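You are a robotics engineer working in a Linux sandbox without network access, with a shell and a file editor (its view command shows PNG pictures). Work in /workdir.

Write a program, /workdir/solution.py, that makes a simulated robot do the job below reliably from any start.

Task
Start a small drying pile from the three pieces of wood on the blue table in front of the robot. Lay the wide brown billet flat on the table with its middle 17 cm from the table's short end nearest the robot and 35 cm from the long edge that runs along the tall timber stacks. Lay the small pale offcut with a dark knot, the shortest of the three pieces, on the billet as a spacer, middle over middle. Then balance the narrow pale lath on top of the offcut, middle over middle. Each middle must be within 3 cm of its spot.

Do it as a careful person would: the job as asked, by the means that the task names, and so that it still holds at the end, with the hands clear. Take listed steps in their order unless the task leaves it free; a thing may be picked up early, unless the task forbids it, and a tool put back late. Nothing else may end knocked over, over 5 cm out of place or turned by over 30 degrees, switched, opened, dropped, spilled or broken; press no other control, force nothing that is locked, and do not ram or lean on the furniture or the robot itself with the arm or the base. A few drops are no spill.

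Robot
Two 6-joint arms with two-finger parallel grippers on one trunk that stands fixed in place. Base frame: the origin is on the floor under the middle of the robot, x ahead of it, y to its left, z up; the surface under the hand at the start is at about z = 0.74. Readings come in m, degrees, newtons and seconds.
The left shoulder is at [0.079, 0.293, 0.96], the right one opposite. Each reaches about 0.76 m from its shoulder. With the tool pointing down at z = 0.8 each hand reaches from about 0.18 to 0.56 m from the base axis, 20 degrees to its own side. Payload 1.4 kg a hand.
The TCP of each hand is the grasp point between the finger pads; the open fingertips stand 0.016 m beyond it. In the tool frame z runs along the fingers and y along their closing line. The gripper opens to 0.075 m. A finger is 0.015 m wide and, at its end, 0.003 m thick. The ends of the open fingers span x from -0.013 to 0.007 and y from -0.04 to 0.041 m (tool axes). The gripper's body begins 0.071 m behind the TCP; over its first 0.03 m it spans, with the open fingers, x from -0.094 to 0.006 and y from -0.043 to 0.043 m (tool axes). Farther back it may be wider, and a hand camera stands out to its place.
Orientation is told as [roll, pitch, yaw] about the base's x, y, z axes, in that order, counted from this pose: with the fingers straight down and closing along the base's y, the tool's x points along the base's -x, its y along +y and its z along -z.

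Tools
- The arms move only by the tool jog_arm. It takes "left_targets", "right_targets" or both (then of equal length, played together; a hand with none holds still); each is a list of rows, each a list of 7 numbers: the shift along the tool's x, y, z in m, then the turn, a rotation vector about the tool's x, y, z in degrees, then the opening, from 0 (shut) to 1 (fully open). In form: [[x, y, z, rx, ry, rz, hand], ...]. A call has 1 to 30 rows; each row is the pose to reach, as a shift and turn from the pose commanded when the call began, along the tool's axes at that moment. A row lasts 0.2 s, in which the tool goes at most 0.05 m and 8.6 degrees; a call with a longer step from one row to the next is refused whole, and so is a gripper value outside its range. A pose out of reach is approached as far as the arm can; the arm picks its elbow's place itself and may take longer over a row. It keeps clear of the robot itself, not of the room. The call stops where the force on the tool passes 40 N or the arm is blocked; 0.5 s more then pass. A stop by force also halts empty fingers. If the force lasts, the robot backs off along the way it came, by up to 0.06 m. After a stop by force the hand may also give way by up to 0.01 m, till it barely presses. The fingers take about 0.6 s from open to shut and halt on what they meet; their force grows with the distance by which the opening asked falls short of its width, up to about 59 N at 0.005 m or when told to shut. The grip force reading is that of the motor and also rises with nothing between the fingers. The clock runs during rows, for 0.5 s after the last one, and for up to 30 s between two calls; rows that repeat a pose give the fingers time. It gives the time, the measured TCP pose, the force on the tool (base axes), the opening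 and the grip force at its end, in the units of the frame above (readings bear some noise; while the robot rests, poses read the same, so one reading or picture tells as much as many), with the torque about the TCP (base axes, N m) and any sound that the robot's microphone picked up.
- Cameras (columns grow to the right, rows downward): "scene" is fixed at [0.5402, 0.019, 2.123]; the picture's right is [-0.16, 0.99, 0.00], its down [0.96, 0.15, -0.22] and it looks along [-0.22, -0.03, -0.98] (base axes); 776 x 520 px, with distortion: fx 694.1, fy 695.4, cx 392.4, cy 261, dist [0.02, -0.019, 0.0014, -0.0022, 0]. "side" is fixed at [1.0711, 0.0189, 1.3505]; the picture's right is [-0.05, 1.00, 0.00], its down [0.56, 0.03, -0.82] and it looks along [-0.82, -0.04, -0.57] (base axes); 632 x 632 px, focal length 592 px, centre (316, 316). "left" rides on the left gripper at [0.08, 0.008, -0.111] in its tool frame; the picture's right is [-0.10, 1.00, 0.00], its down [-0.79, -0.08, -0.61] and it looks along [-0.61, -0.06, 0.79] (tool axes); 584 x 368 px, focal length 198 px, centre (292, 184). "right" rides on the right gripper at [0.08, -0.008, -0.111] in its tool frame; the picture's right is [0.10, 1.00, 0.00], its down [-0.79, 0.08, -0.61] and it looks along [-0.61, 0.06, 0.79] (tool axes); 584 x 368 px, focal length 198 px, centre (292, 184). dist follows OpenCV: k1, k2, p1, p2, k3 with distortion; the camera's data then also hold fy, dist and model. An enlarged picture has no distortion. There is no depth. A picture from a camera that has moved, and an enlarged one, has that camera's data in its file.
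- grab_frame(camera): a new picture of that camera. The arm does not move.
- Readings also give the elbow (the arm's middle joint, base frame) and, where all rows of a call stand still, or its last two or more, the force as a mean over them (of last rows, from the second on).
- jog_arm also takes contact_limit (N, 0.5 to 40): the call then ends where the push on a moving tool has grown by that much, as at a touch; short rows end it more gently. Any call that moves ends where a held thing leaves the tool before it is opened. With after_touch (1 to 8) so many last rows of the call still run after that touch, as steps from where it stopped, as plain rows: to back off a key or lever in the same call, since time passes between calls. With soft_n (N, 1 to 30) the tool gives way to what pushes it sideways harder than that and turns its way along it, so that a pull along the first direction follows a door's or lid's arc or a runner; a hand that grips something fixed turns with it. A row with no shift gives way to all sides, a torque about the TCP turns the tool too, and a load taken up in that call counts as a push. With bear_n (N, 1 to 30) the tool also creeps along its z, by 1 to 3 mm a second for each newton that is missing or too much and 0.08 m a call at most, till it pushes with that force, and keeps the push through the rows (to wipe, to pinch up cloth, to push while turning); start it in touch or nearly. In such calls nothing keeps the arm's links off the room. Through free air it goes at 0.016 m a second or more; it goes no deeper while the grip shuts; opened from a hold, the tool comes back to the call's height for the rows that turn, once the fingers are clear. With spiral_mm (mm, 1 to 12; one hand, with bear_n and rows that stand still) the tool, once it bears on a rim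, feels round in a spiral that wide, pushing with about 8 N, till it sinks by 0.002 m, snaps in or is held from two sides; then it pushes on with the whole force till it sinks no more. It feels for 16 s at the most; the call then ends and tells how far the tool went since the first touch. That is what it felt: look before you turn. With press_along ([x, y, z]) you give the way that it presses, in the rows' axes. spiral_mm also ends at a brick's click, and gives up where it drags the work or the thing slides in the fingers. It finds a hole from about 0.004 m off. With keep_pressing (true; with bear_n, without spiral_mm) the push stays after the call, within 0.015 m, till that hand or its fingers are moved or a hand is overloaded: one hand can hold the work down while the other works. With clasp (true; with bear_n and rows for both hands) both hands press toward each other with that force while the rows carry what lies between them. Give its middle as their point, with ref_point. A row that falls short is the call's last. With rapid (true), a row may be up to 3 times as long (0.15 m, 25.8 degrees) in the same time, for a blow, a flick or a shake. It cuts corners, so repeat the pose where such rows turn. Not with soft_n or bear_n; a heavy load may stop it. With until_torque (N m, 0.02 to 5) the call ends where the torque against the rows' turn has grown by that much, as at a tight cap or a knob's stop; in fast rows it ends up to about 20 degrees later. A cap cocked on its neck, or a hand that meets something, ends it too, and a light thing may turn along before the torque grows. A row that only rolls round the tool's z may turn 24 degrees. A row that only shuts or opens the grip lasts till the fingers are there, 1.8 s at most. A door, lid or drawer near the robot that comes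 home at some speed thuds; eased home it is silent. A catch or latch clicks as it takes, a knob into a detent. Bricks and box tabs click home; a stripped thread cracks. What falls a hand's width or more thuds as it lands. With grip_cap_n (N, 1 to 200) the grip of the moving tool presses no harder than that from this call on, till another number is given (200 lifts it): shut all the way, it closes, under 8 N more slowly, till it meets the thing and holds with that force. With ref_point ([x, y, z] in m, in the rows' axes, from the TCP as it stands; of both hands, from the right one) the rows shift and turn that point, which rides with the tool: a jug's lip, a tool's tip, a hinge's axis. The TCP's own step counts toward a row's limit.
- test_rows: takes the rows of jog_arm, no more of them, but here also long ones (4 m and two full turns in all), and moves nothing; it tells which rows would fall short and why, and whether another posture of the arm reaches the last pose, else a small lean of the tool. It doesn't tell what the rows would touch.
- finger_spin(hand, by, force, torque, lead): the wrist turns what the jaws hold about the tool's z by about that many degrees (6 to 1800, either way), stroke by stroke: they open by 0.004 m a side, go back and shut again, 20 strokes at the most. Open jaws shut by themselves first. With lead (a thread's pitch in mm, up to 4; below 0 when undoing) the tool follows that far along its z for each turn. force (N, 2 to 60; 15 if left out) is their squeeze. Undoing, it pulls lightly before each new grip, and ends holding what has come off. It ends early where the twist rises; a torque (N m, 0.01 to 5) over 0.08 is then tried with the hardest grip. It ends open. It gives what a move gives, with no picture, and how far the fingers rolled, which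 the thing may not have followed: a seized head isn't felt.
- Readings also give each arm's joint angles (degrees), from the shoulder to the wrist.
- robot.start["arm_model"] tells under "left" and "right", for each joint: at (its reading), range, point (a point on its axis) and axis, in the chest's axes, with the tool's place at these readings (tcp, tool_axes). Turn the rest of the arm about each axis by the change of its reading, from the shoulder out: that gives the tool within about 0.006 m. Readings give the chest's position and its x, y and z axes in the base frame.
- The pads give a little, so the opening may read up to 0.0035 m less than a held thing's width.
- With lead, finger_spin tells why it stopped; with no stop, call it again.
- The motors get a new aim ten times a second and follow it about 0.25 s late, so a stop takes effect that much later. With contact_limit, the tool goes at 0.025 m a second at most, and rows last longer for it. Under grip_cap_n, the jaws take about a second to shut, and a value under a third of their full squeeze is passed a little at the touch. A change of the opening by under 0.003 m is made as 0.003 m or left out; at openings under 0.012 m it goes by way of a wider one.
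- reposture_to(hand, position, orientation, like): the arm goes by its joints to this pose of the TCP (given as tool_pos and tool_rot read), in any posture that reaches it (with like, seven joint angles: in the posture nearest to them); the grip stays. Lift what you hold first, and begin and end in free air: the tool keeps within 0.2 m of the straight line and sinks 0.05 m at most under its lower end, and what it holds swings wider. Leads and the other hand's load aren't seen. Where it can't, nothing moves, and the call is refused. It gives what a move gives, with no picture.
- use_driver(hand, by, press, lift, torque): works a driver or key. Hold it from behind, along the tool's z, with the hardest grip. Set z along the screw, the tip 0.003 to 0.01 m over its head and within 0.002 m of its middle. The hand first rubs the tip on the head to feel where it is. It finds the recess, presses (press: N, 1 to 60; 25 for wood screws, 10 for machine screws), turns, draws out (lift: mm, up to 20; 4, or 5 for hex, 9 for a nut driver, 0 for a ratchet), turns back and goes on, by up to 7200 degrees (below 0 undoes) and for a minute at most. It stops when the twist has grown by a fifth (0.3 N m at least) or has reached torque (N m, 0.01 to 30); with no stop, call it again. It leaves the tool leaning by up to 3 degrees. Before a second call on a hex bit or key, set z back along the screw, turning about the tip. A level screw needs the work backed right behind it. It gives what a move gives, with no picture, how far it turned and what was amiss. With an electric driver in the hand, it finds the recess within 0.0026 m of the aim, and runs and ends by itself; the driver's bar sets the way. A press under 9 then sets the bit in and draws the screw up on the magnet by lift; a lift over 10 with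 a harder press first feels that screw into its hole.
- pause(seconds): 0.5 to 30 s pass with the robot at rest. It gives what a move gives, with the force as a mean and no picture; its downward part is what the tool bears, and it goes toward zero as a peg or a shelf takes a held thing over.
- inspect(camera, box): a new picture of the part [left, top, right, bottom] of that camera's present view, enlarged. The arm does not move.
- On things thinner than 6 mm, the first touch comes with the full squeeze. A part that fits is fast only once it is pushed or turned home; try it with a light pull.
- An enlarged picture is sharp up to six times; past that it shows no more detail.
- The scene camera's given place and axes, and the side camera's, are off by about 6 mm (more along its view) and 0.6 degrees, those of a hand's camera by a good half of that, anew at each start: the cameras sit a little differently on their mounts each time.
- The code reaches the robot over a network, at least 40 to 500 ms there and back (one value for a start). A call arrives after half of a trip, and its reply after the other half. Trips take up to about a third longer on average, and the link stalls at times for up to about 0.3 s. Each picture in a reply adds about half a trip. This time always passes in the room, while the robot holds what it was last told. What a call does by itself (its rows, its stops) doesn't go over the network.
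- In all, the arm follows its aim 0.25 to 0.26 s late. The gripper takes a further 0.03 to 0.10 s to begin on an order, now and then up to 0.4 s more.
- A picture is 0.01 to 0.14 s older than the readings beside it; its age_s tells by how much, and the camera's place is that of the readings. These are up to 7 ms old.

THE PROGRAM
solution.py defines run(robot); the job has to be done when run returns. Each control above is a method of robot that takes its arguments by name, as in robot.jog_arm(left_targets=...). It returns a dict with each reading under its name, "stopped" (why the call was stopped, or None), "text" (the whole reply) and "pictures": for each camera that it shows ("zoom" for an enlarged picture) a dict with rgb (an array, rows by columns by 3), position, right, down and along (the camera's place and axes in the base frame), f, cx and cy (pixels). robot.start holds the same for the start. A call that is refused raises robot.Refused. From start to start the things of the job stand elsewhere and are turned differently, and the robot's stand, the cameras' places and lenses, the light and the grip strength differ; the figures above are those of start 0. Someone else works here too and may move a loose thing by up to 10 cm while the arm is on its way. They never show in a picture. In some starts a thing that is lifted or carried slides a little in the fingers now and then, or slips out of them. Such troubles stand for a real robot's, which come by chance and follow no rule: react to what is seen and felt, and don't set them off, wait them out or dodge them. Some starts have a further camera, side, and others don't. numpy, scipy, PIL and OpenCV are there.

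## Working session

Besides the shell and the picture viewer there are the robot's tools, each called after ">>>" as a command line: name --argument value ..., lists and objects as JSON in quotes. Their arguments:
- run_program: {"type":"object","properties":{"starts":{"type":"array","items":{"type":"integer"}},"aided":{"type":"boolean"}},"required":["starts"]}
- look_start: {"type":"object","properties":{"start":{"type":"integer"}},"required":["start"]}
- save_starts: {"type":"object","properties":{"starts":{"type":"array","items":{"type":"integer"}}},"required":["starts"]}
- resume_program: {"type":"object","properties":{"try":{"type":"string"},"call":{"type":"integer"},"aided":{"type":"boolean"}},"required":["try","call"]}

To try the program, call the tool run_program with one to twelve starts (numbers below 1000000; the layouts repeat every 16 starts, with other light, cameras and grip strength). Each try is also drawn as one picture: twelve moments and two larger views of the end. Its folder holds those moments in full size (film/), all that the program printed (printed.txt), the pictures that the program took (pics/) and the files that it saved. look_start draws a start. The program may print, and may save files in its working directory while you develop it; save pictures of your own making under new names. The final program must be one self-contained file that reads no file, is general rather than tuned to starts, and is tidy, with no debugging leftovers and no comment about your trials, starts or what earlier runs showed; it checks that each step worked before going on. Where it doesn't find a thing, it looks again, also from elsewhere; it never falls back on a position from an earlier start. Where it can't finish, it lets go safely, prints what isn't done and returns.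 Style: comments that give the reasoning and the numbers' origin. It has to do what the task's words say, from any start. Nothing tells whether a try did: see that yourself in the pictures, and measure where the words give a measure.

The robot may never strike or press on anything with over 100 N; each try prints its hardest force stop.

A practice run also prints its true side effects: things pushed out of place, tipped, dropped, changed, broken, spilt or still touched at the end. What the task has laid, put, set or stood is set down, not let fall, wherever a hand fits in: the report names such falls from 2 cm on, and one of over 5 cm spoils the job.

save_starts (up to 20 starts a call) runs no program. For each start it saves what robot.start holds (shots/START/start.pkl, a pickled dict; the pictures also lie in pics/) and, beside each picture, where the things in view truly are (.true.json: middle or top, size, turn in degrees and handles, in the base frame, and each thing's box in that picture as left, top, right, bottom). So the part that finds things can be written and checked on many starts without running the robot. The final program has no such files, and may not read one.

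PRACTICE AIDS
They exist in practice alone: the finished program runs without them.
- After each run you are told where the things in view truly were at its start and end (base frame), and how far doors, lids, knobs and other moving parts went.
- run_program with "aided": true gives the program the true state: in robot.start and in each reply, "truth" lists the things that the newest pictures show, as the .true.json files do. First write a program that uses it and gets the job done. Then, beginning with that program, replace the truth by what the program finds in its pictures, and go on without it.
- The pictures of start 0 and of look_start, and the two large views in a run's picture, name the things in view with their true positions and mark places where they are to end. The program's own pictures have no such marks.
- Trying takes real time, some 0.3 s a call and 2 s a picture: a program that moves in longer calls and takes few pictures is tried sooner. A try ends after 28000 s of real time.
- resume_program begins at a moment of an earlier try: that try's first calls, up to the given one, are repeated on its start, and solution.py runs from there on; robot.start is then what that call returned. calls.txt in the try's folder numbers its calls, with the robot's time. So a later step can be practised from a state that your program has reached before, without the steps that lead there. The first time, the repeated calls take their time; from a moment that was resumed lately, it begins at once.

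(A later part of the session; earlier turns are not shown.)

View /workdir/pics/o.png

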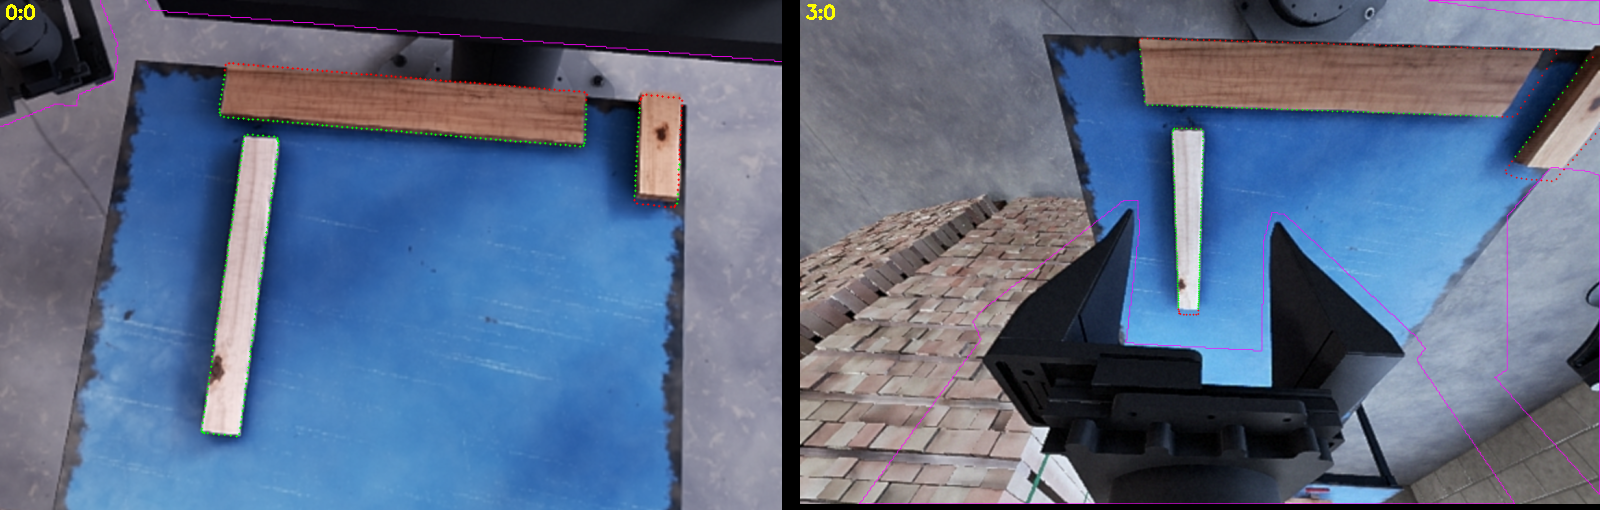

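```bash
cd /workdir/dev && wc -l part1.py part2.py tail.py && cat part1.py
```

```text
  546 part1.py
  674 part2.py
   52 tail.py
 1272 total
"""Start a drying pile: billet on the table, offcut across it, lath on top.

The program goes round one loop: park the arms, survey the table from above,
and do the first step of the job that does not hold yet.  A piece that was
moved, slipped or came to lie badly is thus simply taken up again.

All poses are 4 x 4 matrices in the base frame as the scene camera sees it.
A piece's x runs along its length and its z up through its thickness.
"""
import itertools
from collections import Counter, namedtuple

import cv2
import numpy as np
from numpy.linalg import inv, norm
from scipy.ndimage import correlate1d, map_coordinates
from scipy.optimize import linprog
from scipy.signal import fftconvolve
from scipy.spatial import ConvexHull
from scipy.spatial.transform import Rotation

# ------------------------------------------------------------------ the job

# From the bottom of the pile up: length, mean width and thickness.
SIZES = {"billet": np.array([0.440, 0.065, 0.018]),
         "offcut": np.array([0.130, 0.048, 0.023]),
         "lath": np.array([0.344, 0.040, 0.022])}
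TABLE_Z = 0.74
FROM_NEAR_END, FROM_STACK_EDGE = 0.17, 0.35
# Half of the 3 cm allowed: the rest covers the error of measuring, and the lath
# needs its middle well within the 2.3 cm half-width of the offcut under it.
TOLERANCE = 0.015

# ---------------------------------------------------------------- the robot

DOWN = np.diag([-1.0, 1.0, -1.0, 1.0])  # the tool at roll = pitch = yaw = 0
FULL_OPENING = 0.075
# The plate that carries the arms overhangs the table's near end.
PLATE_MIDDLE, PLATE_SIZE = np.array([0.02, 0, 0.825]), np.array([0.28, 0.88, 0.05])
# Tool frame, y counted outward from a finger's pad.  The finger is a wedge from
# its 3 mm tip back to the slide; the outline is what the hand camera sees of it.
FINGER = np.array([[0.007, 0, 0.016], [-0.008, 0, 0.016], [0.007, 0.003, 0.016],
                   [-0.008, 0.003, 0.016], [0.007, 0, -0.071], [-0.08, 0, -0.071],
                   [0.007, 0.028, -0.06], [-0.08, 0.028, -0.071]])
FINGER_OUTLINE = np.array([[-0.021, 0, -0.0055], [-0.006, 0, 0.0125], [0.005, 0, 0.0125],
                           [0.005, 0.003, 0.0125], [0.005, 0.009, -0.0155]])
HAND_BODY = np.array(list(itertools.product((-0.094, 0.007), (-0.06, 0, 0.06), (-0.068, -0.11))))
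CAMERA_BODY = np.array(list(itertools.product((0.06, 0.1), (-0.025, 0.025), (-0.093, -0.13))))


class Setback(Exception):
    """A step did not go as planned; the table has to be surveyed again."""


# ----------------------------------------------------------------- geometry

CORNERS = np.array(list(itertools.product((-1.0, 1.0), repeat=3)))
OUTLINE = np.array([[1.0, 1, 0], [-1, 1, 0], [-1, -1, 0], [1, -1, 0]])


def frame(position=(0, 0, 0), yaw=0.0, pitch=0.0, roll=0.0):
    pose = np.eye(4)
    pose[:3, :3] = Rotation.from_euler("xyz", [roll, pitch, yaw], degrees=True).as_matrix()
    pose[:3, 3] = position
    return pose


def step(change):
    """The pose given by a shift and a rotation vector (radians)."""
    pose = np.eye(4)
    pose[:3, :3] = cv2.Rodrigues(np.asarray(change[3:], float))[0]
    pose[:3, 3] = change[:3]
    return pose


def change_from(start, end):
    """Shift and rotation vector (radians) from start to end, in start's axes."""
    relative = inv(start) @ end
    return np.r_[relative[:3, 3], Rotation.from_matrix(relative[:3, :3]).as_rotvec()]


def between(start, end, share):
    return start @ step(share * change_from(start, end))


def shifted(pose, shift):
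    moved = pose.copy()
    moved[..., :3, 3] += shift
    return moved


def raised(pose, height):
    return shifted(pose, (0, 0, height))


def apply(pose, points):
    """The points, given in a pose's frame; for a stack of poses, one set each."""
    if pose.ndim == 2:
        return points @ pose[:3, :3].T + pose[:3, 3]
    return points @ pose[:, :3, :3].transpose(0, 2, 1) + pose[:, None, :3, 3]


def unit(vectors):
    return vectors / norm(vectors, axis=-1, keepdims=True)


def yaw_of(pose):
    return np.degrees(np.arctan2(pose[1, 0], pose[0, 0]))


def apart(a, b):
    """Distance between two poses as seen from above."""
    return norm(a[:2, 3] - b[:2, 3])


def is_level(pose):
    return pose[2, 2] > np.cos(np.radians(1.0))


def lying(name, place, yaw, on=TABLE_Z):
    """The pose of a piece that lies flat on a surface of the given height."""
    return frame((place[0], place[1], on + SIZES[name][2] / 2), yaw)


def corners(name, pose):
    return apply(pose, CORNERS * SIZES[name] / 2)


def top_of(name, pose):
    return corners(name, pose)[:, 2].max()


def footprint(name, pose, grow=0.0):
    return apply(pose, OUTLINE * (SIZES[name] / 2 + grow))[:, :2]


def gap(a, b):
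    """The widest lane between two footprints; below zero where they overlap."""
    axes = unit(np.array([a[1] - a[0], a[2] - a[1], b[1] - b[0], b[2] - b[1]])).T
    a, b = a @ axes, b @ axes
    return np.maximum(a.min(0) - b.max(0), b.min(0) - a.max(0)).max()


def overlap(a, b):
    """The corners of the area that two footprints share."""
    area, shared = cv2.intersectConvexConvex(a.astype(np.float32), b.astype(np.float32))
    return shared.reshape(-1, 2).astype(float) if area > 0 else np.empty((0, 2))


def solid(points):
    """The faces of the convex body round the points, for use with blocks()."""
    return np.unique(ConvexHull(points).equations.round(6), axis=0)


def blocks(body, eye, points):
    """For each point, whether the convex body lies between it and the eye."""
    slope = (points - eye) @ body[:, :3].T
    slope[slope == 0] = 1e-12
    crossing = -(body[:, :3] @ eye + body[:, 3]) / slope
    enter = np.where(slope < 0, crossing, 0).max(-1, initial=0)
    leave = np.where(slope > 0, crossing, 1).min(-1, initial=1)
    return enter < leave


def fingers(shape, opening):
    """A finger's points for both fingers, at that opening."""
    return [(shape + (0, opening / 2, 0)) * (1, side, 1) for side in (1, -1)]


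# ----------------------------------------------------------------- pictures

class View:
    """A picture with its camera, the bodies that hide things in it, and its colours."""

    def __init__(self, picture, pose, screens=()):
        self.picture, self.pose = picture, pose
        # Kept in the camera's frame: a hand's fingers go with its camera's pose.
        self.screens = [solid(apply(inv(pose), points)) for points in screens]
        self.rgb = cv2.GaussianBlur(picture["rgb"].astype(np.float32), (0, 0), 0.6)
        red, blue = np.log(self.rgb[..., 0] + 8), np.log(self.rgb[..., 2] + 8)
        # Red over blue is the same in light and shade: near -0.9 on the table,
        # 0 on the lath, 0.2 on the offcut and 0.45 on the billet.
        self.warmth = red - blue
        # Some brightness added parts wood (about 2) from the table's dark
        # chipped rim (1.2) as well as from its paint (0.6).
        self.wood = self.warmth + 0.35 * red
        self.pale = blue - 2 * self.warmth

    @property
    def eye(self):
        return self.pose[:3, 3]

    def pixels(self, points):
        """Columns and rows of the points; far outside for those not ahead."""
        local = apply(inv(self.pose), points)
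        depth = np.maximum(local[..., 2], 1e-6)
        x, y = local[..., 0] / depth, local[..., 1] / depth
        # The lens polynomial folds back far outside the picture, so cap its radius.
        r2 = np.minimum(x * x + y * y, 1.0)
        k1, k2, p1, p2, k3 = self.picture.get("dist", np.zeros(5))
        gain = 1 + r2 * (k1 + r2 * (k2 + r2 * k3))
        xc, yc = np.clip(x, -1, 1), np.clip(y, -1, 1)
        x, y = (x * gain + 2 * p1 * xc * yc + p2 * (r2 + 2 * xc * xc),
                y * gain + 2 * p2 * xc * yc + p1 * (r2 + 2 * yc * yc))
        lens = self.picture
        return np.stack([lens["f"] * x + lens["cx"] - 0.5,
                         lens.get("fy", lens["f"]) * y + lens["cy"] - 0.5], -1)

    def read(self, image, points):
        columns, rows = np.moveaxis(self.pixels(points), -1, 0)
        return map_coordinates(image, [rows, columns], order=1, mode="nearest")

    def sees(self, points, bodies=()):
        pixels = self.pixels(points)
        seen = ((pixels > 1) & (pixels < np.array(self.pale.shape[::-1]) - 2)).all(-1)
        for body in self.screens:
            seen[seen] = ~blocks(body, np.zeros(3), apply(inv(self.pose), points[seen]))
        for body in bodies:
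            seen[seen] = ~blocks(body, self.eye, points[seen])
        return seen

    def at_height(self, points, height):
        """Where the lines of sight through the points meet that height."""
        rays = points - self.eye
        return self.eye + rays * (height - self.eye[2]) / np.minimum(rays[..., 2:], -1e-6)


def camera_pose(picture):
    pose = np.eye(4)
    axes = np.transpose([picture["right"], picture["down"], picture["along"]])
    pose[:3, :3] = Rotation.from_matrix(axes).as_matrix()
    pose[:3, 3] = picture["position"]
    return pose


def grid(xs, ys, height):
    x, y = np.meshgrid(xs, ys, indexing="ij")
    return np.stack([x, y, np.full_like(x, height)], -1)


def find_mount(picture, mount, opening):
    """Correct a hand camera's place on its hand by where it sees the fingers.

    The given place is some 3 mm off, and the billet leaves the open jaws only
    5 mm a side.  The shift that puts the outline on the sharpest edges wins.
    """
    view = View(picture, mount)
    colour = np.log(view.rgb + 20)
    points, across = [], []
    for outline in fingers(FINGER_OUTLINE, opening):
        for a, b in zip(outline, outline[1:]):
            count = max(2, int(norm(b - a) / 0.0015))
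            line = a + np.outer((np.arange(count) + 0.5) / count, b - a)
            points.append(line)
            across.append(0.0007 * unit(np.cross(line - view.eye, b - a)))
    points, across = np.vstack(points), np.vstack(across)
    best = np.zeros(3)
    for spacing, count in ((0.001, 8), (0.00025, 4)):
        shifts = best + spacing * np.array(list(itertools.product(range(-count, count + 1), repeat=3)))
        moved = points - shifts[:, None]
        contrast = norm([view.read(channel, moved + across) - view.read(channel, moved - across)
                         for channel in np.moveaxis(colour, -1, 0)], axis=0)
        best = shifts[np.sqrt(contrast).sum(1).argmax()]
    return shifted(mount, best)


# ------------------------------------------------- finding table and pieces

class Table:
    """The table top: the pose of its near right corner, and its width."""

    def __init__(self, pose, width):
        self.pose, self.width = pose, width

    def inset(self, points):
        """How far inside the near end and the long edges the points lie."""
        local = (points[..., :2] - self.pose[:2, 3]) @ self.pose[:2, :2]
        return np.minimum(local[..., 0], np.minimum(local[..., 1], self.width - local[..., 1]))

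    def stacks_on_left(self, views):
        """Whether more timber shows beyond the left long edge than beyond the right."""
        timber = []
        for beyond in (self.width + np.arange(0.1, 0.6, 0.02), -np.arange(0.1, 0.6, 0.02)):
            points = apply(self.pose, grid(np.arange(0, 1.5, 0.02), beyond, 0))
            timber.append(sum((view.sees(points) & (view.read(view.wood, points) > 1.9)).sum()
                              for view in views))
        return timber[0] > timber[1]


def find_table(view):
    """The table round the largest patch of blue paint, or None."""
    points = grid(np.arange(0, 1.0, 0.002), np.arange(-0.9, 0.9, 0.002), TABLE_Z)
    blue = view.sees(points) & (view.read(view.warmth, points) < -0.5)
    blue &= view.read(view.rgb[..., 2], points) > 55  # black has no colour to speak of
    _, labels, stats, _ = cv2.connectedComponentsWithStats(blue.astype(np.uint8))
    areas = stats[1:, cv2.CC_STAT_AREA]
    if areas.max(initial=0) < 20000:  # a patch of less than 0.08 square metres is no table
        return None
    paint = points[labels == 1 + areas.argmax()]
    paint = paint[ConvexHull(paint[:, :2]).vertices]
    brightness = np.log(view.rgb.mean(-1) + 8)

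    def edge(axes, line, outward):
        # The paint is chipped off a dark rim up to 3 cm wide.  The table ends at
        # the straight line beyond it where the lighter floor begins.
        offsets = np.arange(-0.005, 0.03, 0.001)
        inner, outer = (apply(axes, line.reshape(-1, 3) + np.outer(offsets + side, outward)[:, None])
                        for side in (-0.003, 0.003))
        rise = np.maximum(view.read(brightness, outer) - view.read(brightness, inner), 0)
        contrast = (rise * view.sees(outer)).sum(1)
        return contrast.max(), offsets[contrast.argmax()]

    def outline(yaw):
        axes = frame(yaw=yaw)
        local = apply(inv(axes), paint)
        (near, right, _), (far, left, _) = local.min(0), local.max(0)
        along, across = np.arange(near, far, 0.005), np.arange(right, left, 0.005)
        contrasts, (to_near, to_right, to_left) = zip(
            edge(axes, grid([near], across, TABLE_Z), (-1, 0, 0)),
            edge(axes, grid(along, [right], TABLE_Z), (0, -1, 0)),
            edge(axes, grid(along, [left], TABLE_Z), (0, 1, 0)))
        table = Table(axes @ frame((near - to_near, right - to_right, TABLE_Z)),
                      left - right + to_left + to_right)
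        return sum(contrasts), min(contrasts), table

    rough = min(range(-30, 31), key=lambda yaw: np.ptp(apply(frame(yaw=-yaw), paint)[:, 1]))
    _, faintest, table = max((outline(rough + turn) for turn in np.arange(-4, 4, 0.2)),
                             key=lambda result: result[0])
    return table if faintest > 5 else None  # every edge has to show for some 5 cm


CELL = 0.004
# View.pale of each piece, counted from that of the lath, the palest.
PALENESS = {"billet": -1.45, "offcut": -0.5, "lath": 0.0}


def best_rectangle(name, inside, around):
    """Cell and yaw at which a piece's rectangle collects the most of both maps."""
    length, width = SIZES[name][:2] / 2
    reach = int(length / CELL) + 8
    x, y = np.mgrid[-reach:reach + 1, -reach:reach + 1] * CELL

    def match(yaw):
        cos, sin = np.cos(np.radians(yaw)), np.sin(np.radians(yaw))
        outside = np.maximum(abs(cos * x + sin * y) - length, abs(cos * y - sin * x) - width)
        body = np.clip(0.5 - outside / CELL, 0, 1)
        ring = np.clip(2 - abs(outside - 0.007) / CELL, 0, 1)
        score = sum(fftconvolve(image, (kernel / kernel.sum()).astype(np.float32), "same")
                    for image, kernel in ((inside, body), (around, ring)))
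        return score.max(), np.unravel_index(score.argmax(), score.shape), yaw

    coarse = max(match(yaw) for yaw in range(0, 180, 5))[2]
    return max(match(coarse + turn) for turn in range(-3, 4))[1:]


def find_pieces(view, table):
    """The poses of those pieces that the view shows, stacked or not."""
    height = TABLE_Z + 0.02
    points = apply(table.pose, grid(np.arange(-0.12, 0.9, CELL),
                                    np.arange(-0.12, table.width + 0.12, CELL), height - TABLE_Z))
    seen = view.sees(points) & (table.inset(view.at_height(points, TABLE_Z)) > -0.005)
    wood = seen & (view.read(view.wood, points) > 1.65)
    if wood.sum() < 180:  # less than half of the smallest piece
        return {}
    # The lath is a quarter of all the wood and never lies covered for long, so the
    # palest tenth gives its colour under whatever light and colour cast.
    pale = view.read(view.pale, points)
    pale -= np.percentile(pale[wood], 90)
    kind = np.argmin([abs(pale - value) for value in PALENESS.values()], axis=0)

    def covered(name, pose, grow):
        return (abs(apply(inv(pose), points))[..., :2] < SIZES[name][:2] / 2 + grow).all(-1)

    tops, claimed = {}, np.zeros_like(wood)
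    for name in ("lath", "billet", "offcut"):
        own = wood & (kind == list(PALENESS).index(name))
        if name == "offcut":
            # Its colour lies between the others', so let it have all that they leave.
            own = wood & (own | ~claimed)
            if "lath" in tops:
                own &= ~covered("lath", tops["lath"], 0.003)
        # Other wood may be lying on this piece, whereas bare table rules it out.
        inside = np.select([own, wood, seen], [1.0, 0.4, -1.0]).astype(np.float32)
        cell, yaw = best_rectangle(name, inside, -own.astype(np.float32))
        top = frame(points[cell], yaw_of(table.pose) + yaw)
        area = covered(name, top, 0)
        if own[area].mean() > 0.25 and (seen & ~wood)[area].mean() < 0.25:
            tops[name] = top
            claimed |= covered(name, top, 0.01)

    # Where two rectangles overlap, the piece whose colour shows lies on top.
    over = dict.fromkeys(tops, 0)
    for a, b in itertools.combinations(tops, 2):
        shared = covered(a, tops[a], -0.004) & covered(b, tops[b], -0.004) & wood
        if shared.any():
            colour = np.median(pale[shared])
            over[min((a, b), key=lambda name: abs(colour - PALENESS[name]))] += 1
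    poses = {}
    for name in sorted(tops, key=lambda name: (over[name], list(SIZES).index(name))):
        place, yaw = tops[name][:3, 3], yaw_of(tops[name])
        below = dict(poses) if over[name] else {}
        for _ in range(2):  # a piece that lies higher is seen farther from the camera's foot
            poses[name] = resting(name, place, yaw, below)
            place = view.at_height(place, poses[name][2, 3] + SIZES[name][2] / 2)
    return poses


def resting(name, place, yaw, below):
    """How a piece comes to lie at that place on the table and the pieces below it.

    Its underside is the plane that is lowest under its middle and yet passes over
    every point that could bear it.  That makes it lie flat where its middle is
    borne, and lean where it is not.
    """
    flat = lying(name, place, yaw)
    outline = footprint(name, flat)
    bearing = [np.c_[outline, np.full(4, TABLE_Z)]]
    for other, pose in below.items():
        shared = overlap(outline, footprint(other, pose, -0.002))
        top = apply(pose, np.array([0, 0, SIZES[other][2] / 2]))
        bearing.append(np.c_[shared, top[2] - (shared - top[:2]) @ pose[:2, 2] / pose[2, 2]])
    x, y, z = apply(inv(frame((place[0], place[1], 0), yaw)), np.vstack(bearing)).T
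    height, along, across = linprog([1, 0, 0], A_ub=-np.c_[np.ones_like(x), x, y], b_ub=-z,
                                    bounds=(None, None)).x
    return lying(name, place, yaw, height) @ frame(pitch=-np.degrees(np.arctan(along)),
                                                   roll=np.degrees(np.arctan(across)))


# -------------------------------------------------- fitting boxes to edges

def silhouette(name, pose, eye):
    """Points every 6 mm along a piece's silhouette, with their edges' directions.

    Both are in the piece's frame.  An edge belongs to the silhouette if just
    one of its two faces is turned to the eye.
    """
    half, eye = SIZES[name] / 2, apply(inv(pose), eye)
    points, directions = [np.empty((0, 3))], [np.empty((0, 3))]
    for axis, (i, j) in enumerate(((1, 2), (0, 2), (0, 1))):
        for si, sj in itertools.product((-1, 1), repeat=2):
            if (si * eye[i] > half[i]) != (sj * eye[j] > half[j]):
                count = int(2 * half[axis] / 0.006)
                line = np.zeros((count, 3))
                line[:, axis] = (2 * (np.arange(count) + 0.5) / count - 1) * half[axis]
                line[:, i], line[:, j] = si * half[i], sj * half[j]
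                points.append(line)
                directions.append(np.tile(np.eye(3)[axis], (count, 1)))
    return np.vstack(points), np.vstack(directions)


class Edges:
    """Where a piece's outline shows in a view, within reach of where it is expected.

    Each edge that is found gives a plane through the camera, in which the
    piece's point has to lie.
    """

    def __init__(self, view, name, poses, table, reach):
        pose = poses[name]
        others = {other: solid(corners(other, poses[other])) for other in poses if other != name}
        local, directions = silhouette(name, pose, view.eye)
        points, tangents = apply(pose, local), directions @ pose[:3, :3].T
        outward = unit(np.cross(points - view.eye, tangents))
        outward *= np.sign(np.sum(outward * (points - pose[:3, 3]), 1))[:, None]
        # The floor is too like the lath in colour, so use only edges against the table.
        behind = view.at_height(points + 0.004 * outward, TABLE_Z)
        usable = (table.inset(behind) > 0.003) & view.sees(points, others.values())
        usable &= view.sees(points + 0.005 * outward, others.values())
        local, directions, points, tangents, outward, behind = (
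            array[usable] for array in (local, directions, points, tangents, outward, behind))
        pixel = 1e-3 / norm(view.pixels(points + 1e-3 * outward) - view.pixels(points), axis=1)

        def profiles(offsets):
            """The colour across the outline, scaled to fall by 1 at a clean edge."""
            across = points[:, None] + offsets[..., None] * outward[:, None]
            colour = np.clip(view.read(view.wood, across), 0.9, 1.9)
            for other, body in others.items():
                backed = blocks(body, view.eye, behind)
                colour[backed] = view.read(view.pale, across[backed]) / (PALENESS[name] - PALENESS[other])
            return across, colour

        # Search in half pixels for a fall that has wood on its inner side.
        half = int(min(2 * reach / pixel.min(initial=1.0), 120)) + 8
        offsets = np.outer(pixel / 2, np.arange(-half, half + 1))
        across, colour = profiles(offsets)
        fall = correlate1d(colour, np.array([1, 1, 1, 1, 0, -1, -1, -1, -1]) / 4, mode="nearest")
        is_wood = np.roll(view.read(view.wood, across), 4, axis=1) > 1.55
        within = abs(offsets) <= reach + pixel[:, None]
        score = np.where(is_wood & within, np.minimum(fall, 1.5) - 0.2 * abs(offsets) / reach, 0)
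        pick = (np.arange(len(points)), score.argmax(1))
        found = across[pick]
        sharp = (score[pick] > 0.3) & view.sees(found + 3 * pixel[:, None] * outward)
        self.local = local[sharp]
        self.normals = unit(np.cross(found - view.eye, tangents))[sharp] @ view.pose[:3, :3]
        # Sawn edges wander by a millimetre, and pictures are good to half a pixel.
        self.noise = np.hypot(0.001, pixel[sharp] / 2)

        # The piece is absent if the colour is the same 6 mm inside and outside most of
        # its sides or ends.  These count apart, or a shift along the length would pass
        # unseen.  Seen at under 45 degrees the paint may glare, which proves nothing.
        inner, outer = profiles(np.array([[-0.006, 0.006]]))[1].T
        steep, end = unit(view.eye - points)[:, 2] > 0.7, directions[:, 0] == 0
        self.absent = any(part.sum() >= least and np.mean((inner - outer)[part] > 0.35) < 0.35
                          for part, least in ((steep & ~end, 15), (steep & end, 6)))

    def misses(self, camera, pose):
        return np.sum(self.normals * apply(inv(camera) @ pose, self.local), 1)


def fit(views, table, model, spread, reach):
    """Adjust a model until the pieces' outlines lie on their edges in all views.

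    model(x) gives the cameras' poses and the pieces' poses; spread tells how far
    from zero each number of x is likely to be.  Returns x and, for each view, the
    pieces whose outline should show but does not.
    """
    x = np.zeros(len(spread))
    while True:
        cameras, poses = model(x * spread)
        for view, camera in zip(views, cameras):
            view.pose = camera
        edges = {(index, name): Edges(view, name, poses, table, reach)
                 for index, view in enumerate(views) for name in poses}
        noise = np.concatenate([edge.noise for edge in edges.values()])

        def misses(x):
            cameras, poses = model(x * spread)
            return np.concatenate([edge.misses(cameras[index], poses[name])
                                   for (index, name), edge in edges.items()])

        miss = misses(x)
        slopes = np.transpose([misses(x + 0.01 * axis) - miss for axis in np.eye(len(x))]) / 0.01
        change = np.zeros_like(x)
        for _ in range(6):
            # Far misses are other edges and count less.  Neighbouring points share
            # their errors, so about eight of them make one measurement.
            scale = np.hypot(noise, reach / 2.5)
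            weight = 1 / (8 * noise ** 2) / (1 + ((miss + slopes @ change) / scale) ** 2) ** 2
            normal = slopes.T @ (weight[:, None] * slopes) + np.eye(len(x))
            change = -np.linalg.solve(normal, slopes.T @ (weight * miss) + x)
        x += change
        if reach <= 0.004:
            break
        reach = max(0.004, 0.6 * reach)

    return x * spread, [{name for name in poses if edges[index, name].absent} for index in range(len(views))]
```

```bash
cd /workdir/dev && sed -n 1,420p part2.py
```

```text
# ----------------------------------------------------------------- the arms

# From robot.start["arm_model"]: the shoulder's distance from the arm's upright
# axis, the links' lengths, and the point in the tool frame where the last two
# axes meet.  The elbow's reading is 13.8 degrees more than its bend.
SHOULDER_OFFSET, UPPER_ARM, FOREARM, WRIST_LINK = 0.02, 0.264, 0.252, 0.074
WRIST = np.array([-0.044, 0, -0.1665])
ELBOW_OFFSET = 13.8
# At this height the fingertips pass 4 cm over the finished pile, and the hand's
# camera has a piece and its surroundings in view.
HOVER_Z = 0.86
# Metres and degrees a row: 80 % of the limit when empty, half of that with a
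# load, and 4 cm a second where the hand may touch something.
BRISK, LADEN, CREEP = (0.04, 7.0), (0.02, 3.5), (0.008, 2.0)


def hand_points(opening):
    """Points all over the hand, in the tool frame."""
    edges = [np.linspace(finger[:4], finger[4:], 8).reshape(-1, 3)
             for finger in fingers(FINGER, opening)]
    return np.vstack([*edges, HAND_BODY, CAMERA_BODY])


def swollen(points, margin):
    return (np.reshape(points, (-1, 1, 3)) + margin * CORNERS).reshape(-1, 3)


class Arm:
    """One arm: its readings, its reach, and how far its hand is from where it is read.

    The readings miss the hand by some millimetres and degrees.  That drift changes
    only slowly from pose to pose, so it is carried along and renewed at each look.
    """

    def __init__(self, robot, side):
        self.robot, self.side = robot, side
        start, outward = robot.start, 1 if side == "left" else -1
        self.limits = np.array(start["arm_model"][side]["range"])
        base, shoulder = np.array(start["arm_model"][side]["point"])[:2] + start["chest position"]
        self.base = np.r_[base[:2], shoulder[2]]
        # Beside the table, where the arm hides none of it from above.
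        self.rest = frame((0.26, 0.53 * outward, 0.93), -30 * outward) @ DOWN
        # Over the table's near end, where the hand's camera sees most of it.
        self.lookout = frame((0.3, 0.12 * outward, 0.96), -15 * outward) @ DOWN
        self.turn, self.shift = np.eye(3), np.zeros(3)
        self.grip = 1.0  # the opening asked for
        self.load, self.in_hand = None, None
        self.note(start)
        picture = start["pictures"][side]
        self.given_mount = inv(self.read) @ camera_pose(picture)
        self.mount = find_mount(picture, self.given_mount, self.opening)

    def note(self, reply):
        self.read = frame(reply[f"{self.side}_tool_pos"], *reply[f"{self.side}_tool_rot"][::-1]) @ DOWN
        self.opening = reply[f"{self.side}_grip_width"]
        self.elbow = np.array(reply[f"{self.side}_elbow"])
        self.push = reply[f"{self.side}_force"][2]

    @property
    def pose(self):
        pose = shifted(self.read, self.shift)
        pose[:3, :3] = self.turn @ pose[:3, :3]
        return pose

    def seen_at(self, pose):
        self.turn = pose[:3, :3] @ self.read[:3, :3].T
        self.shift = pose[:3, 3] - self.read[:3, 3]

    def as_read(self, poses):
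        read = shifted(poses, -self.shift)
        read[..., :3, :3] = self.turn.T @ read[..., :3, :3]
        return read

    def holds(self, name):
        """Whether the shut jaws stand as far apart as the piece is wide."""
        return -0.008 < self.opening - SIZES[name][1] < 0.005  # the pads give up to 3.5 mm

    def screens(self, own_camera):
        """The convex bodies of hand and arm, with a margin for what is not modelled."""
        parts = [*fingers(FINGER, self.opening), HAND_BODY]
        if own_camera:
            return [swollen(apply(self.pose, part), 0.002) for part in parts]
        wrist = apply(self.pose, WRIST)
        joints = [self.base + self.shift, self.elbow + self.shift,
                  wrist - WRIST_LINK * self.pose[:3, 2], wrist + 0.06 * self.pose[:3, 2]]
        return ([swollen(apply(self.pose, part), 0.012) for part in (*parts, CAMERA_BODY)]
                + [swollen(link, 0.055) for link in zip(joints, joints[1:])])

    def slack(self, read):
        """For each pose as read, the degrees left to the nearest joint limit."""
        x, y, z, tcp = np.moveaxis(read[:, :3], -1, 0)
        wrist = tcp + read[:, :3, :3] @ WRIST - self.base
        out = unit(wrist * (1, 1, 0))
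        across = np.cross((0, 0, 1), out)
        link = unit(z - np.sum(z * across, 1)[:, None] * across)
        pivot = wrist - WRIST_LINK * link
        ahead, up = np.sum(pivot * out, 1) - SHOULDER_OFFSET, pivot[:, 2]
        bend = np.arccos(np.clip((ahead ** 2 + up ** 2 - UPPER_ARM ** 2 - FOREARM ** 2)
                                 / (2 * UPPER_ARM * FOREARM), -1, 1))
        shoulder = np.degrees(np.arctan2(ahead, up) - np.arctan2(
            FOREARM * np.sin(bend), UPPER_ARM + FOREARM * np.cos(bend)))
        elbow = np.degrees(bend) + ELBOW_OFFSET
        pitch = 180 - shoulder - elbow - np.degrees(np.arctan2(np.sum(link * out, 1), -link[:, 2]))
        axis = np.cross(link, across)
        roll = np.degrees(np.arctan2(np.sum(y * axis, 1), -np.sum(x * axis, 1)))
        angles, (low, high) = np.c_[shoulder, elbow, pitch, roll], self.limits[[1, 3, 4, 6]].T
        # An elbow bent by 30 degrees leaves 17 mm of reach for corrections.
        return np.minimum(np.minimum(angles - low, high - angles).min(1) - 5, np.degrees(bend) - 30)

    def ease(self, tools, obstacles, shape):
        """For each tool pose, the least room left, in degrees at the joints and in
        millimetres round the shape; below zero where the pose will not do."""
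        read = self.as_read(tools)
        to_plate = norm(np.maximum(abs(apply(read, shape) - PLATE_MIDDLE) - PLATE_SIZE / 2, 0), axis=-1)
        room = np.minimum(self.slack(read), 1000 * to_plate.min(1) - 14)  # the hand's drift at most
        for name, pose in obstacles.items():
            outside = abs(apply(inv(pose) @ tools, shape)) - SIZES[name] / 2
            beside = np.where(outside[..., 2] < 0.001, outside[..., :2].max(-1), np.inf)
            room = np.minimum(room, 1000 * beside.min(1) - 6)
        return room

    def jog(self, rows, **options):
        reply = self.robot.jog_arm(**{f"{self.side}_targets": rows}, **options)
        self.note(reply)
        if reply["stopped"]:
            raise Setback(f"the {self.side} arm stopped: {reply['stopped']}")

        self.grip = opening
        self.jog([[0.0] * 6 + [opening]] * 2)

    def follow(self, poses, pace, **options):
        """Go through the poses.  The rows are counted from where the hand is read, so
        they take out whatever the soft joints have left it short of its last command."""
        path = [self.read]
        for goal in self.as_read(np.array(poses)):
            start = path[-1]
            change = change_from(start, goal)
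            count = int(max(norm(change[:3]) / pace[0], np.degrees(norm(change[3:])) / pace[1])) + 1
            path += [between(start, goal, (row + 1) / count) for row in range(count)]
        for first in range(1, len(path), 29):
            start = self.read if first == 1 else path[first - 1]
            changes = [change_from(start, pose) for pose in path[first:first + 29]]
            rows = [[*change[:3].tolist(), *np.degrees(change[3:]).tolist(), self.grip]
                    for change in changes]
            self.jog(rows + rows[-1:], **options)

    def settle(self, pose, tolerance, pace=LADEN):
        """Go to a pose in free air, again and again until the joints' friction gives."""
        for _ in range(5):
            change = change_from(self.pose, pose)
            if norm(change[:3]) < tolerance and np.degrees(norm(change[3:])) < 1.5:
                return
            self.follow([pose], pace)
        if norm(self.pose[:3, 3] - pose[:3, 3]) > 0.01:
            raise Setback(f"the {self.side} hand does not get to its place")

    def lower(self, pose, depth=0.0):
        """Go down to a pose, or so far below it, unless the hand is borne before.

        Each step of 4 mm also takes out the sideways wander of the last one.  The arm
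        gives about 1 mm a newton, so a touch shows as steps that do not get on.  The
        joints' friction can swallow four such steps too, but reads under 3 N.
        Returns how far above the pose the hand ends.
        """
        heights = [self.pose[2, 3] - pose[2, 3]]
        while heights[-1] > 0.0015 - depth:
            stuck = [len(heights) > steps and heights[-1 - steps] - heights[-1] < 0.003 for steps in (2, 6)]
            if stuck[1] or (stuck[0] and self.push > 4):
                # Take the pressure off, or the hand would spring when the jaws move.
                self.follow([raised(self.pose, 0.008)], CREEP)
                break
            self.follow([raised(pose, max(heights[-1] - 0.004, -depth - 0.001))], CREEP)
            heights.append(self.pose[2, 3] - pose[2, 3])
        return heights[-1]

    def slide(self, shift, axes, push):
        """Shift the command level while pressing down.  The wrist bends under this, so
        the rows are given in the axes that the tool had before."""
        count = min(int(norm(shift) / CREEP[0]) + 1, 29)
        rows = [[*(shift @ axes * row / count).tolist(), 0.0, 0.0, 0.0, self.grip] for row in range(1, count + 1)]
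        self.jog(rows + rows[-1:], bear_n=push, press_along=(-axes[2]).tolist())

    def park(self):
        """Go straight up, slowly at first as the fingers are beside wood, then to rest."""
        if self.pose[2, 3] < HOVER_Z - 0.04:
            self.follow([raised(self.pose, 0.035)], CREEP)
        if norm(self.pose[:3, 3] - self.rest[:3, 3]) > 0.04:
            self.grip = 1.0
            self.follow([hovering(self.pose), self.rest], BRISK)


def hovering(tools, share=1.0):
    """The tool poses, that share of the way up to the hovering height."""
    return shifted(tools, share * np.maximum(HOVER_Z - tools[..., 2:3, 3], 0) * (0, 0, 1))


# ----------------------------------------------------------------- planning

# A piece is carried to the target, or drawn there with shut fingertips on its top.
# The hold is the tool's pose in the piece's frame; the way names it for the tally
# of failures.
Move = namedtuple("Move", "cost name arm hold target carried way")
CLEARANCE = 0.025  # a long piece that hangs 5 degrees askew still passes over
# Tilting the hand about its closing line keeps the jaws square to the piece.  Tips
# outward lengthen the reach until the camera nears the wood; tips inward lift the
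# camera over the plate.
PITCHES = (0, -10, 10, -18, 18, -25)


def hold_at(place, yaw, pitch):
    """The tool's pose with its lowest fingertip corner at the height of the place."""
    tool = frame(yaw=yaw, pitch=pitch) @ DOWN
    return shifted(tool, np.asarray(place) - (0, 0, apply(tool, FINGER)[:, 2].min()))


def without(pieces, *names):
    return {name: pose for name, pose in pieces.items() if name not in names}


def room_round(name, pose, others):
    outline = footprint(name, pose)
    return min([gap(outline, footprint(other, others[other])) for other in others], default=1.0)


def turn_between(start, end):
    return (yaw_of(end) - yaw_of(start) + 180) % 360 - 180


def route(name, start, end, others):
    """The poses that carry a piece level from start to end, no higher than need be."""
    turn = turn_between(start, end)
    count = int(max(apart(start, end) / LADEN[0], abs(turn) / LADEN[1]) * 1.2) + 2
    flat = [lying(name, start[:2, 3] + share * (end - start)[:2, 3], yaw_of(start) + share * turn)
            for share in np.linspace(0, 1, count)]
    for index, waypoint in enumerate(flat):
        # Swing wide where an end would pass within 6 cm of the plate.
        too_near = PLATE_MIDDLE[0] + PLATE_SIZE[0] / 2 + 0.06 - footprint(name, waypoint)[:, 0].min()
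        waypoint[0, 3] += np.clip(too_near, 0, 0.012 * min(index, count - 1 - index))
    ground = np.full(count, TABLE_Z)
    for other, pose in others.items():
        near = [room_round(name, waypoint, {other: pose}) < 0.03 for waypoint in flat]
        ground[near] = np.maximum(ground[near], top_of(other, pose))
    # Climb 8 mm a step, and be up a step early because the arm trails its command.
    steps_off = np.maximum(abs(np.subtract.outer(range(count), range(count))) - 1, 0)
    heights = (ground - 0.008 * steps_off).max(1) + CLEARANCE
    return np.array([raised(waypoint, height - TABLE_Z) for waypoint, height in zip(flat, heights)])


class Planner:
    """Chooses the next move, given where the pieces lie."""

    def __init__(self, arms, table, spot):
        self.arms, self.table, self.spot = arms, table, spot
        self.failures = Counter()

    def base_of(self, name, pieces):
        """The middle of the surface that a piece belongs on, and the pieces under it."""
        under = list(SIZES)[:list(SIZES).index(name)]
        return (raised(pieces[under[-1]], SIZES[under[-1]][2] / 2) if under else self.spot), under

    def covering(self, name, pieces):
        """The pieces that lie on this one."""
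        return [other for other, pose in without(pieces, name).items()
                if pose[2, 3] > pieces[name][2, 3] + 0.004
                and room_round(name, pieces[name], {other: pose}) < 0]

    def open_steps(self, pieces):
        """The pieces from the first one on that does not lie as it should."""
        for index, name in enumerate(SIZES):
            pose, (base, _) = pieces[name], self.base_of(name, pieces)
            # A piece that was good is not dug out again for a millimetre of noise.
            tolerance = TOLERANCE + 0.006 * bool(self.covering(name, pieces))
            if not (is_level(pose) and apart(pose, base) < tolerance
                    and abs(pose[2, 3] - SIZES[name][2] / 2 - base[2, 3]) < 0.003):
                return list(SIZES)[index:]
        return []

    def on_pile(self, name, pieces):
        """A piece's free places on the pile, with their costs.  Best is the billet
        square across the table, the offcut across it and the lath along it."""
        base, under = self.base_of(name, pieces)
        best = yaw_of(pieces["billet"]) + 90 * (name == "offcut") if under else yaw_of(self.spot) + 90
        places = []
        for turn in range(-90, 90, 15) if under else range(-40, 41, 5):
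            pose = lying(name, base[:2, 3], best + turn, base[2, 3])
            outline, later = footprint(name, pose), without(pieces, name, *under)
            if room_round(name, pose, later) > 0.02 and (under or self.table.inset(outline).min() > 0):
                # The open fingers need 6 cm to either side of a later piece's middle.
                cramped = any(gap(outline, apply(other, OUTLINE * (0.035, 0.06, 0))[:, :2]) < 0
                              for other in later.values())
                cost = abs(turn) / 40 + cramped
                places += [(pose, cost), (pose @ frame(yaw=180), cost)]
        return places

    def on_table(self, name, pieces):
        """A piece's free places on the table, the roomier and nearer the cheaper."""
        others, start = without(pieces, name), pieces[name]
        site = {"billet": lying("billet", self.spot[:2, 3], yaw_of(self.spot) + 90)}
        places = []
        for place in apply(self.table.pose, grid(np.arange(0.08, 0.5, 0.05),
                                                 np.arange(0.08, self.table.width, 0.065), 0)).reshape(-1, 3):
            for turn in (0, -45, 45, -90, 90):
                pose = lying(name, place, yaw_of(start) + turn)
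                room = room_round(name, pose, others)
                if name != "billet":
                    room = min(room, room_round(name, pose, site))
                if (room > 0.03 and apart(pose, start) > 0.03
                        and self.table.inset(footprint(name, pose)).min() > 0.02):
                    places.append((pose, 0.05 / min(room, 0.1) + 2 * apart(pose, start)))
        return places

    def ease(self, arm, tools, others, opening):
        """The room at each tool pose, provided that the way down to it is free."""
        stack = np.concatenate([hovering(tools, share) for share in np.linspace(0, 1, 4)])
        eases = arm.ease(stack, others, hand_points(opening)).reshape(4, -1)
        return np.where(eases.min(0) > 0, eases[:2].min(0), -1)

    def priced(self, move, ease):
        """The move with what tight room, a tilted hand and earlier failures add."""
        return move._replace(cost=move.cost + 10 / (5 + ease) + abs(move.way[-1]) / 30
                             + 0.5 * self.failures[move.way])

    def carries(self, name, pieces, places):
        """The ways to grip a piece at its middle and lay it in one of the places."""
        if not places or self.covering(name, pieces):
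            return []
        start, others, moves = pieces[name], without(pieces, name), []
        targets = np.array([pose for pose, _ in places])
        for arm, yaw, pitch in itertools.product(self.arms, (0, 180), PITCHES):
            # The tips stay a third of the thickness above the underside, so that they
            # touch neither the table nor the piece on which this one is laid.
            hold = hold_at((0, 0, -SIZES[name][2] / 5), yaw, pitch)
            at_start = self.ease(arm, (start @ hold)[None], others, FULL_OPENING)[0]
            if at_start > 0:
                eases = np.minimum(self.ease(arm, targets @ hold, others, FULL_OPENING), at_start)
                moves += [self.priced(Move(cost + abs(turn_between(start, target)) / 300, name, arm,
                                           hold, target, True, (name, arm.side, yaw, pitch)), ease)
                          for (target, cost), ease in zip(places, eases)
                          if ease > 0 and abs(turn_between(start, target)) < 170]
        return sorted(moves, key=lambda move: move.cost)

    def draws(self, name, pieces):
        """The ways to slide a piece that lies where the open hand cannot get at it."""
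        start, others, moves = pieces[name], without(pieces, name), []
        if start[2, 3] > TABLE_Z + SIZES[name][2] or not is_level(start):
            return []
        for heading, distance in itertools.product(np.radians(range(0, 360, 30)), (0.05, 0.08, 0.11, 0.15)):
            along = np.array([np.cos(heading), np.sin(heading), 0])
            swept = [start @ frame(share * distance * along) for share in np.linspace(0.25, 1.25, 5)]
            if (min(room_round(name, pose, others) for pose in swept) < 0.01
                    or self.table.inset(footprint(name, swept[-1])).min() < 0):
                continue
            # Pulled from ahead of its middle and in line with it, a piece trails straight.
            lead = 1 / max(abs(along[0]) / (0.35 * SIZES[name][0]), abs(along[1]) / (0.2 * SIZES[name][1]))
            for arm, pitch in itertools.product(self.arms, PITCHES[:4]):
                hold = hold_at(lead * along + (0, 0, SIZES[name][2] / 2), -yaw_of(start), pitch)
                ease = self.ease(arm, np.array([start, swept[-1]]) @ hold, others, 0).min()
                if ease > 0:
                    moves.append(self.priced(Move(1 + 3 * distance, name, arm, hold, swept[3], False,
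                                                  (name, arm.side, "draw", pitch)), ease))
        return moves

    def first_passable(self, moves, pieces):
        """The first of the moves whose whole way is in reach and clear of the plate."""
        for move in moves:
            arm, start = move.arm, pieces[move.name]
            above = hovering(start @ move.hold)
            tools = np.array([between(arm.rest, above, share) for share in np.linspace(0, 1, 10)])
            if arm.slack(arm.as_read(tools)).min() < 0:
                continue
            if not move.carried:
                return move
            others = without(pieces, move.name)
            tools = route(move.name, start, move.target, others) @ move.hold
            load = apply(inv(move.hold), CORNERS * SIZES[move.name] / 2)
            if arm.ease(tools, others, np.vstack([hand_points(SIZES[move.name][1]), load])).min() > 0:
                return move
        return None

    def onto_pile(self, name, pieces):
        return self.first_passable(self.carries(name, pieces, self.on_pile(name, pieces)), pieces)

    def aside(self, name, pieces):
        return self.first_passable(self.carries(name, pieces, self.on_table(name, pieces)), pieces)

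    def preparation(self, name, pieces):
        """The best move of a piece after which it can go onto the pile."""
        by_target = {}
        for move in sorted(self.draws(name, pieces) + self.carries(name, pieces, self.on_table(name, pieces)),
                           key=lambda move: move.cost):
            by_target.setdefault(move.target.round(4).tobytes(), move)
        options = []
        for move in list(by_target.values())[:80]:
            sequel = self.onto_pile(name, {**pieces, name: move.target})
            if sequel:
                options.append(move._replace(cost=move.cost + sequel.cost))
        return self.first_passable(sorted(options, key=lambda move: move.cost), pieces)

    def next_move(self, pieces):
        name, *later = self.open_steps(pieces)
        if self.covering(name, pieces):
            return self.aside(max(later + self.covering(name, pieces), key=lambda n: pieces[n][2, 3]), pieces)
        move = self.onto_pile(name, pieces) or self.preparation(name, pieces)
        # Failing that, another piece is in the way: take the one that crowds it most.
        site = lying(name, self.base_of(name, pieces)[0][:2, 3], yaw_of(self.spot) + 90)
        for other in sorted(later, key=lambda other: min(
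                room_round(name, pose, {other: pieces[other]}) for pose in (pieces[name], site))):
            move = move or self.aside(other, pieces) or self.first_passable(
                sorted(self.draws(other, pieces), key=lambda move: move.cost), pieces)
        return move


# ------------------------------------------------------------ doing the job

def spread(shift, turn):
    return np.r_[np.broadcast_to(shift, 3), np.radians(np.broadcast_to(turn, 3))]
```

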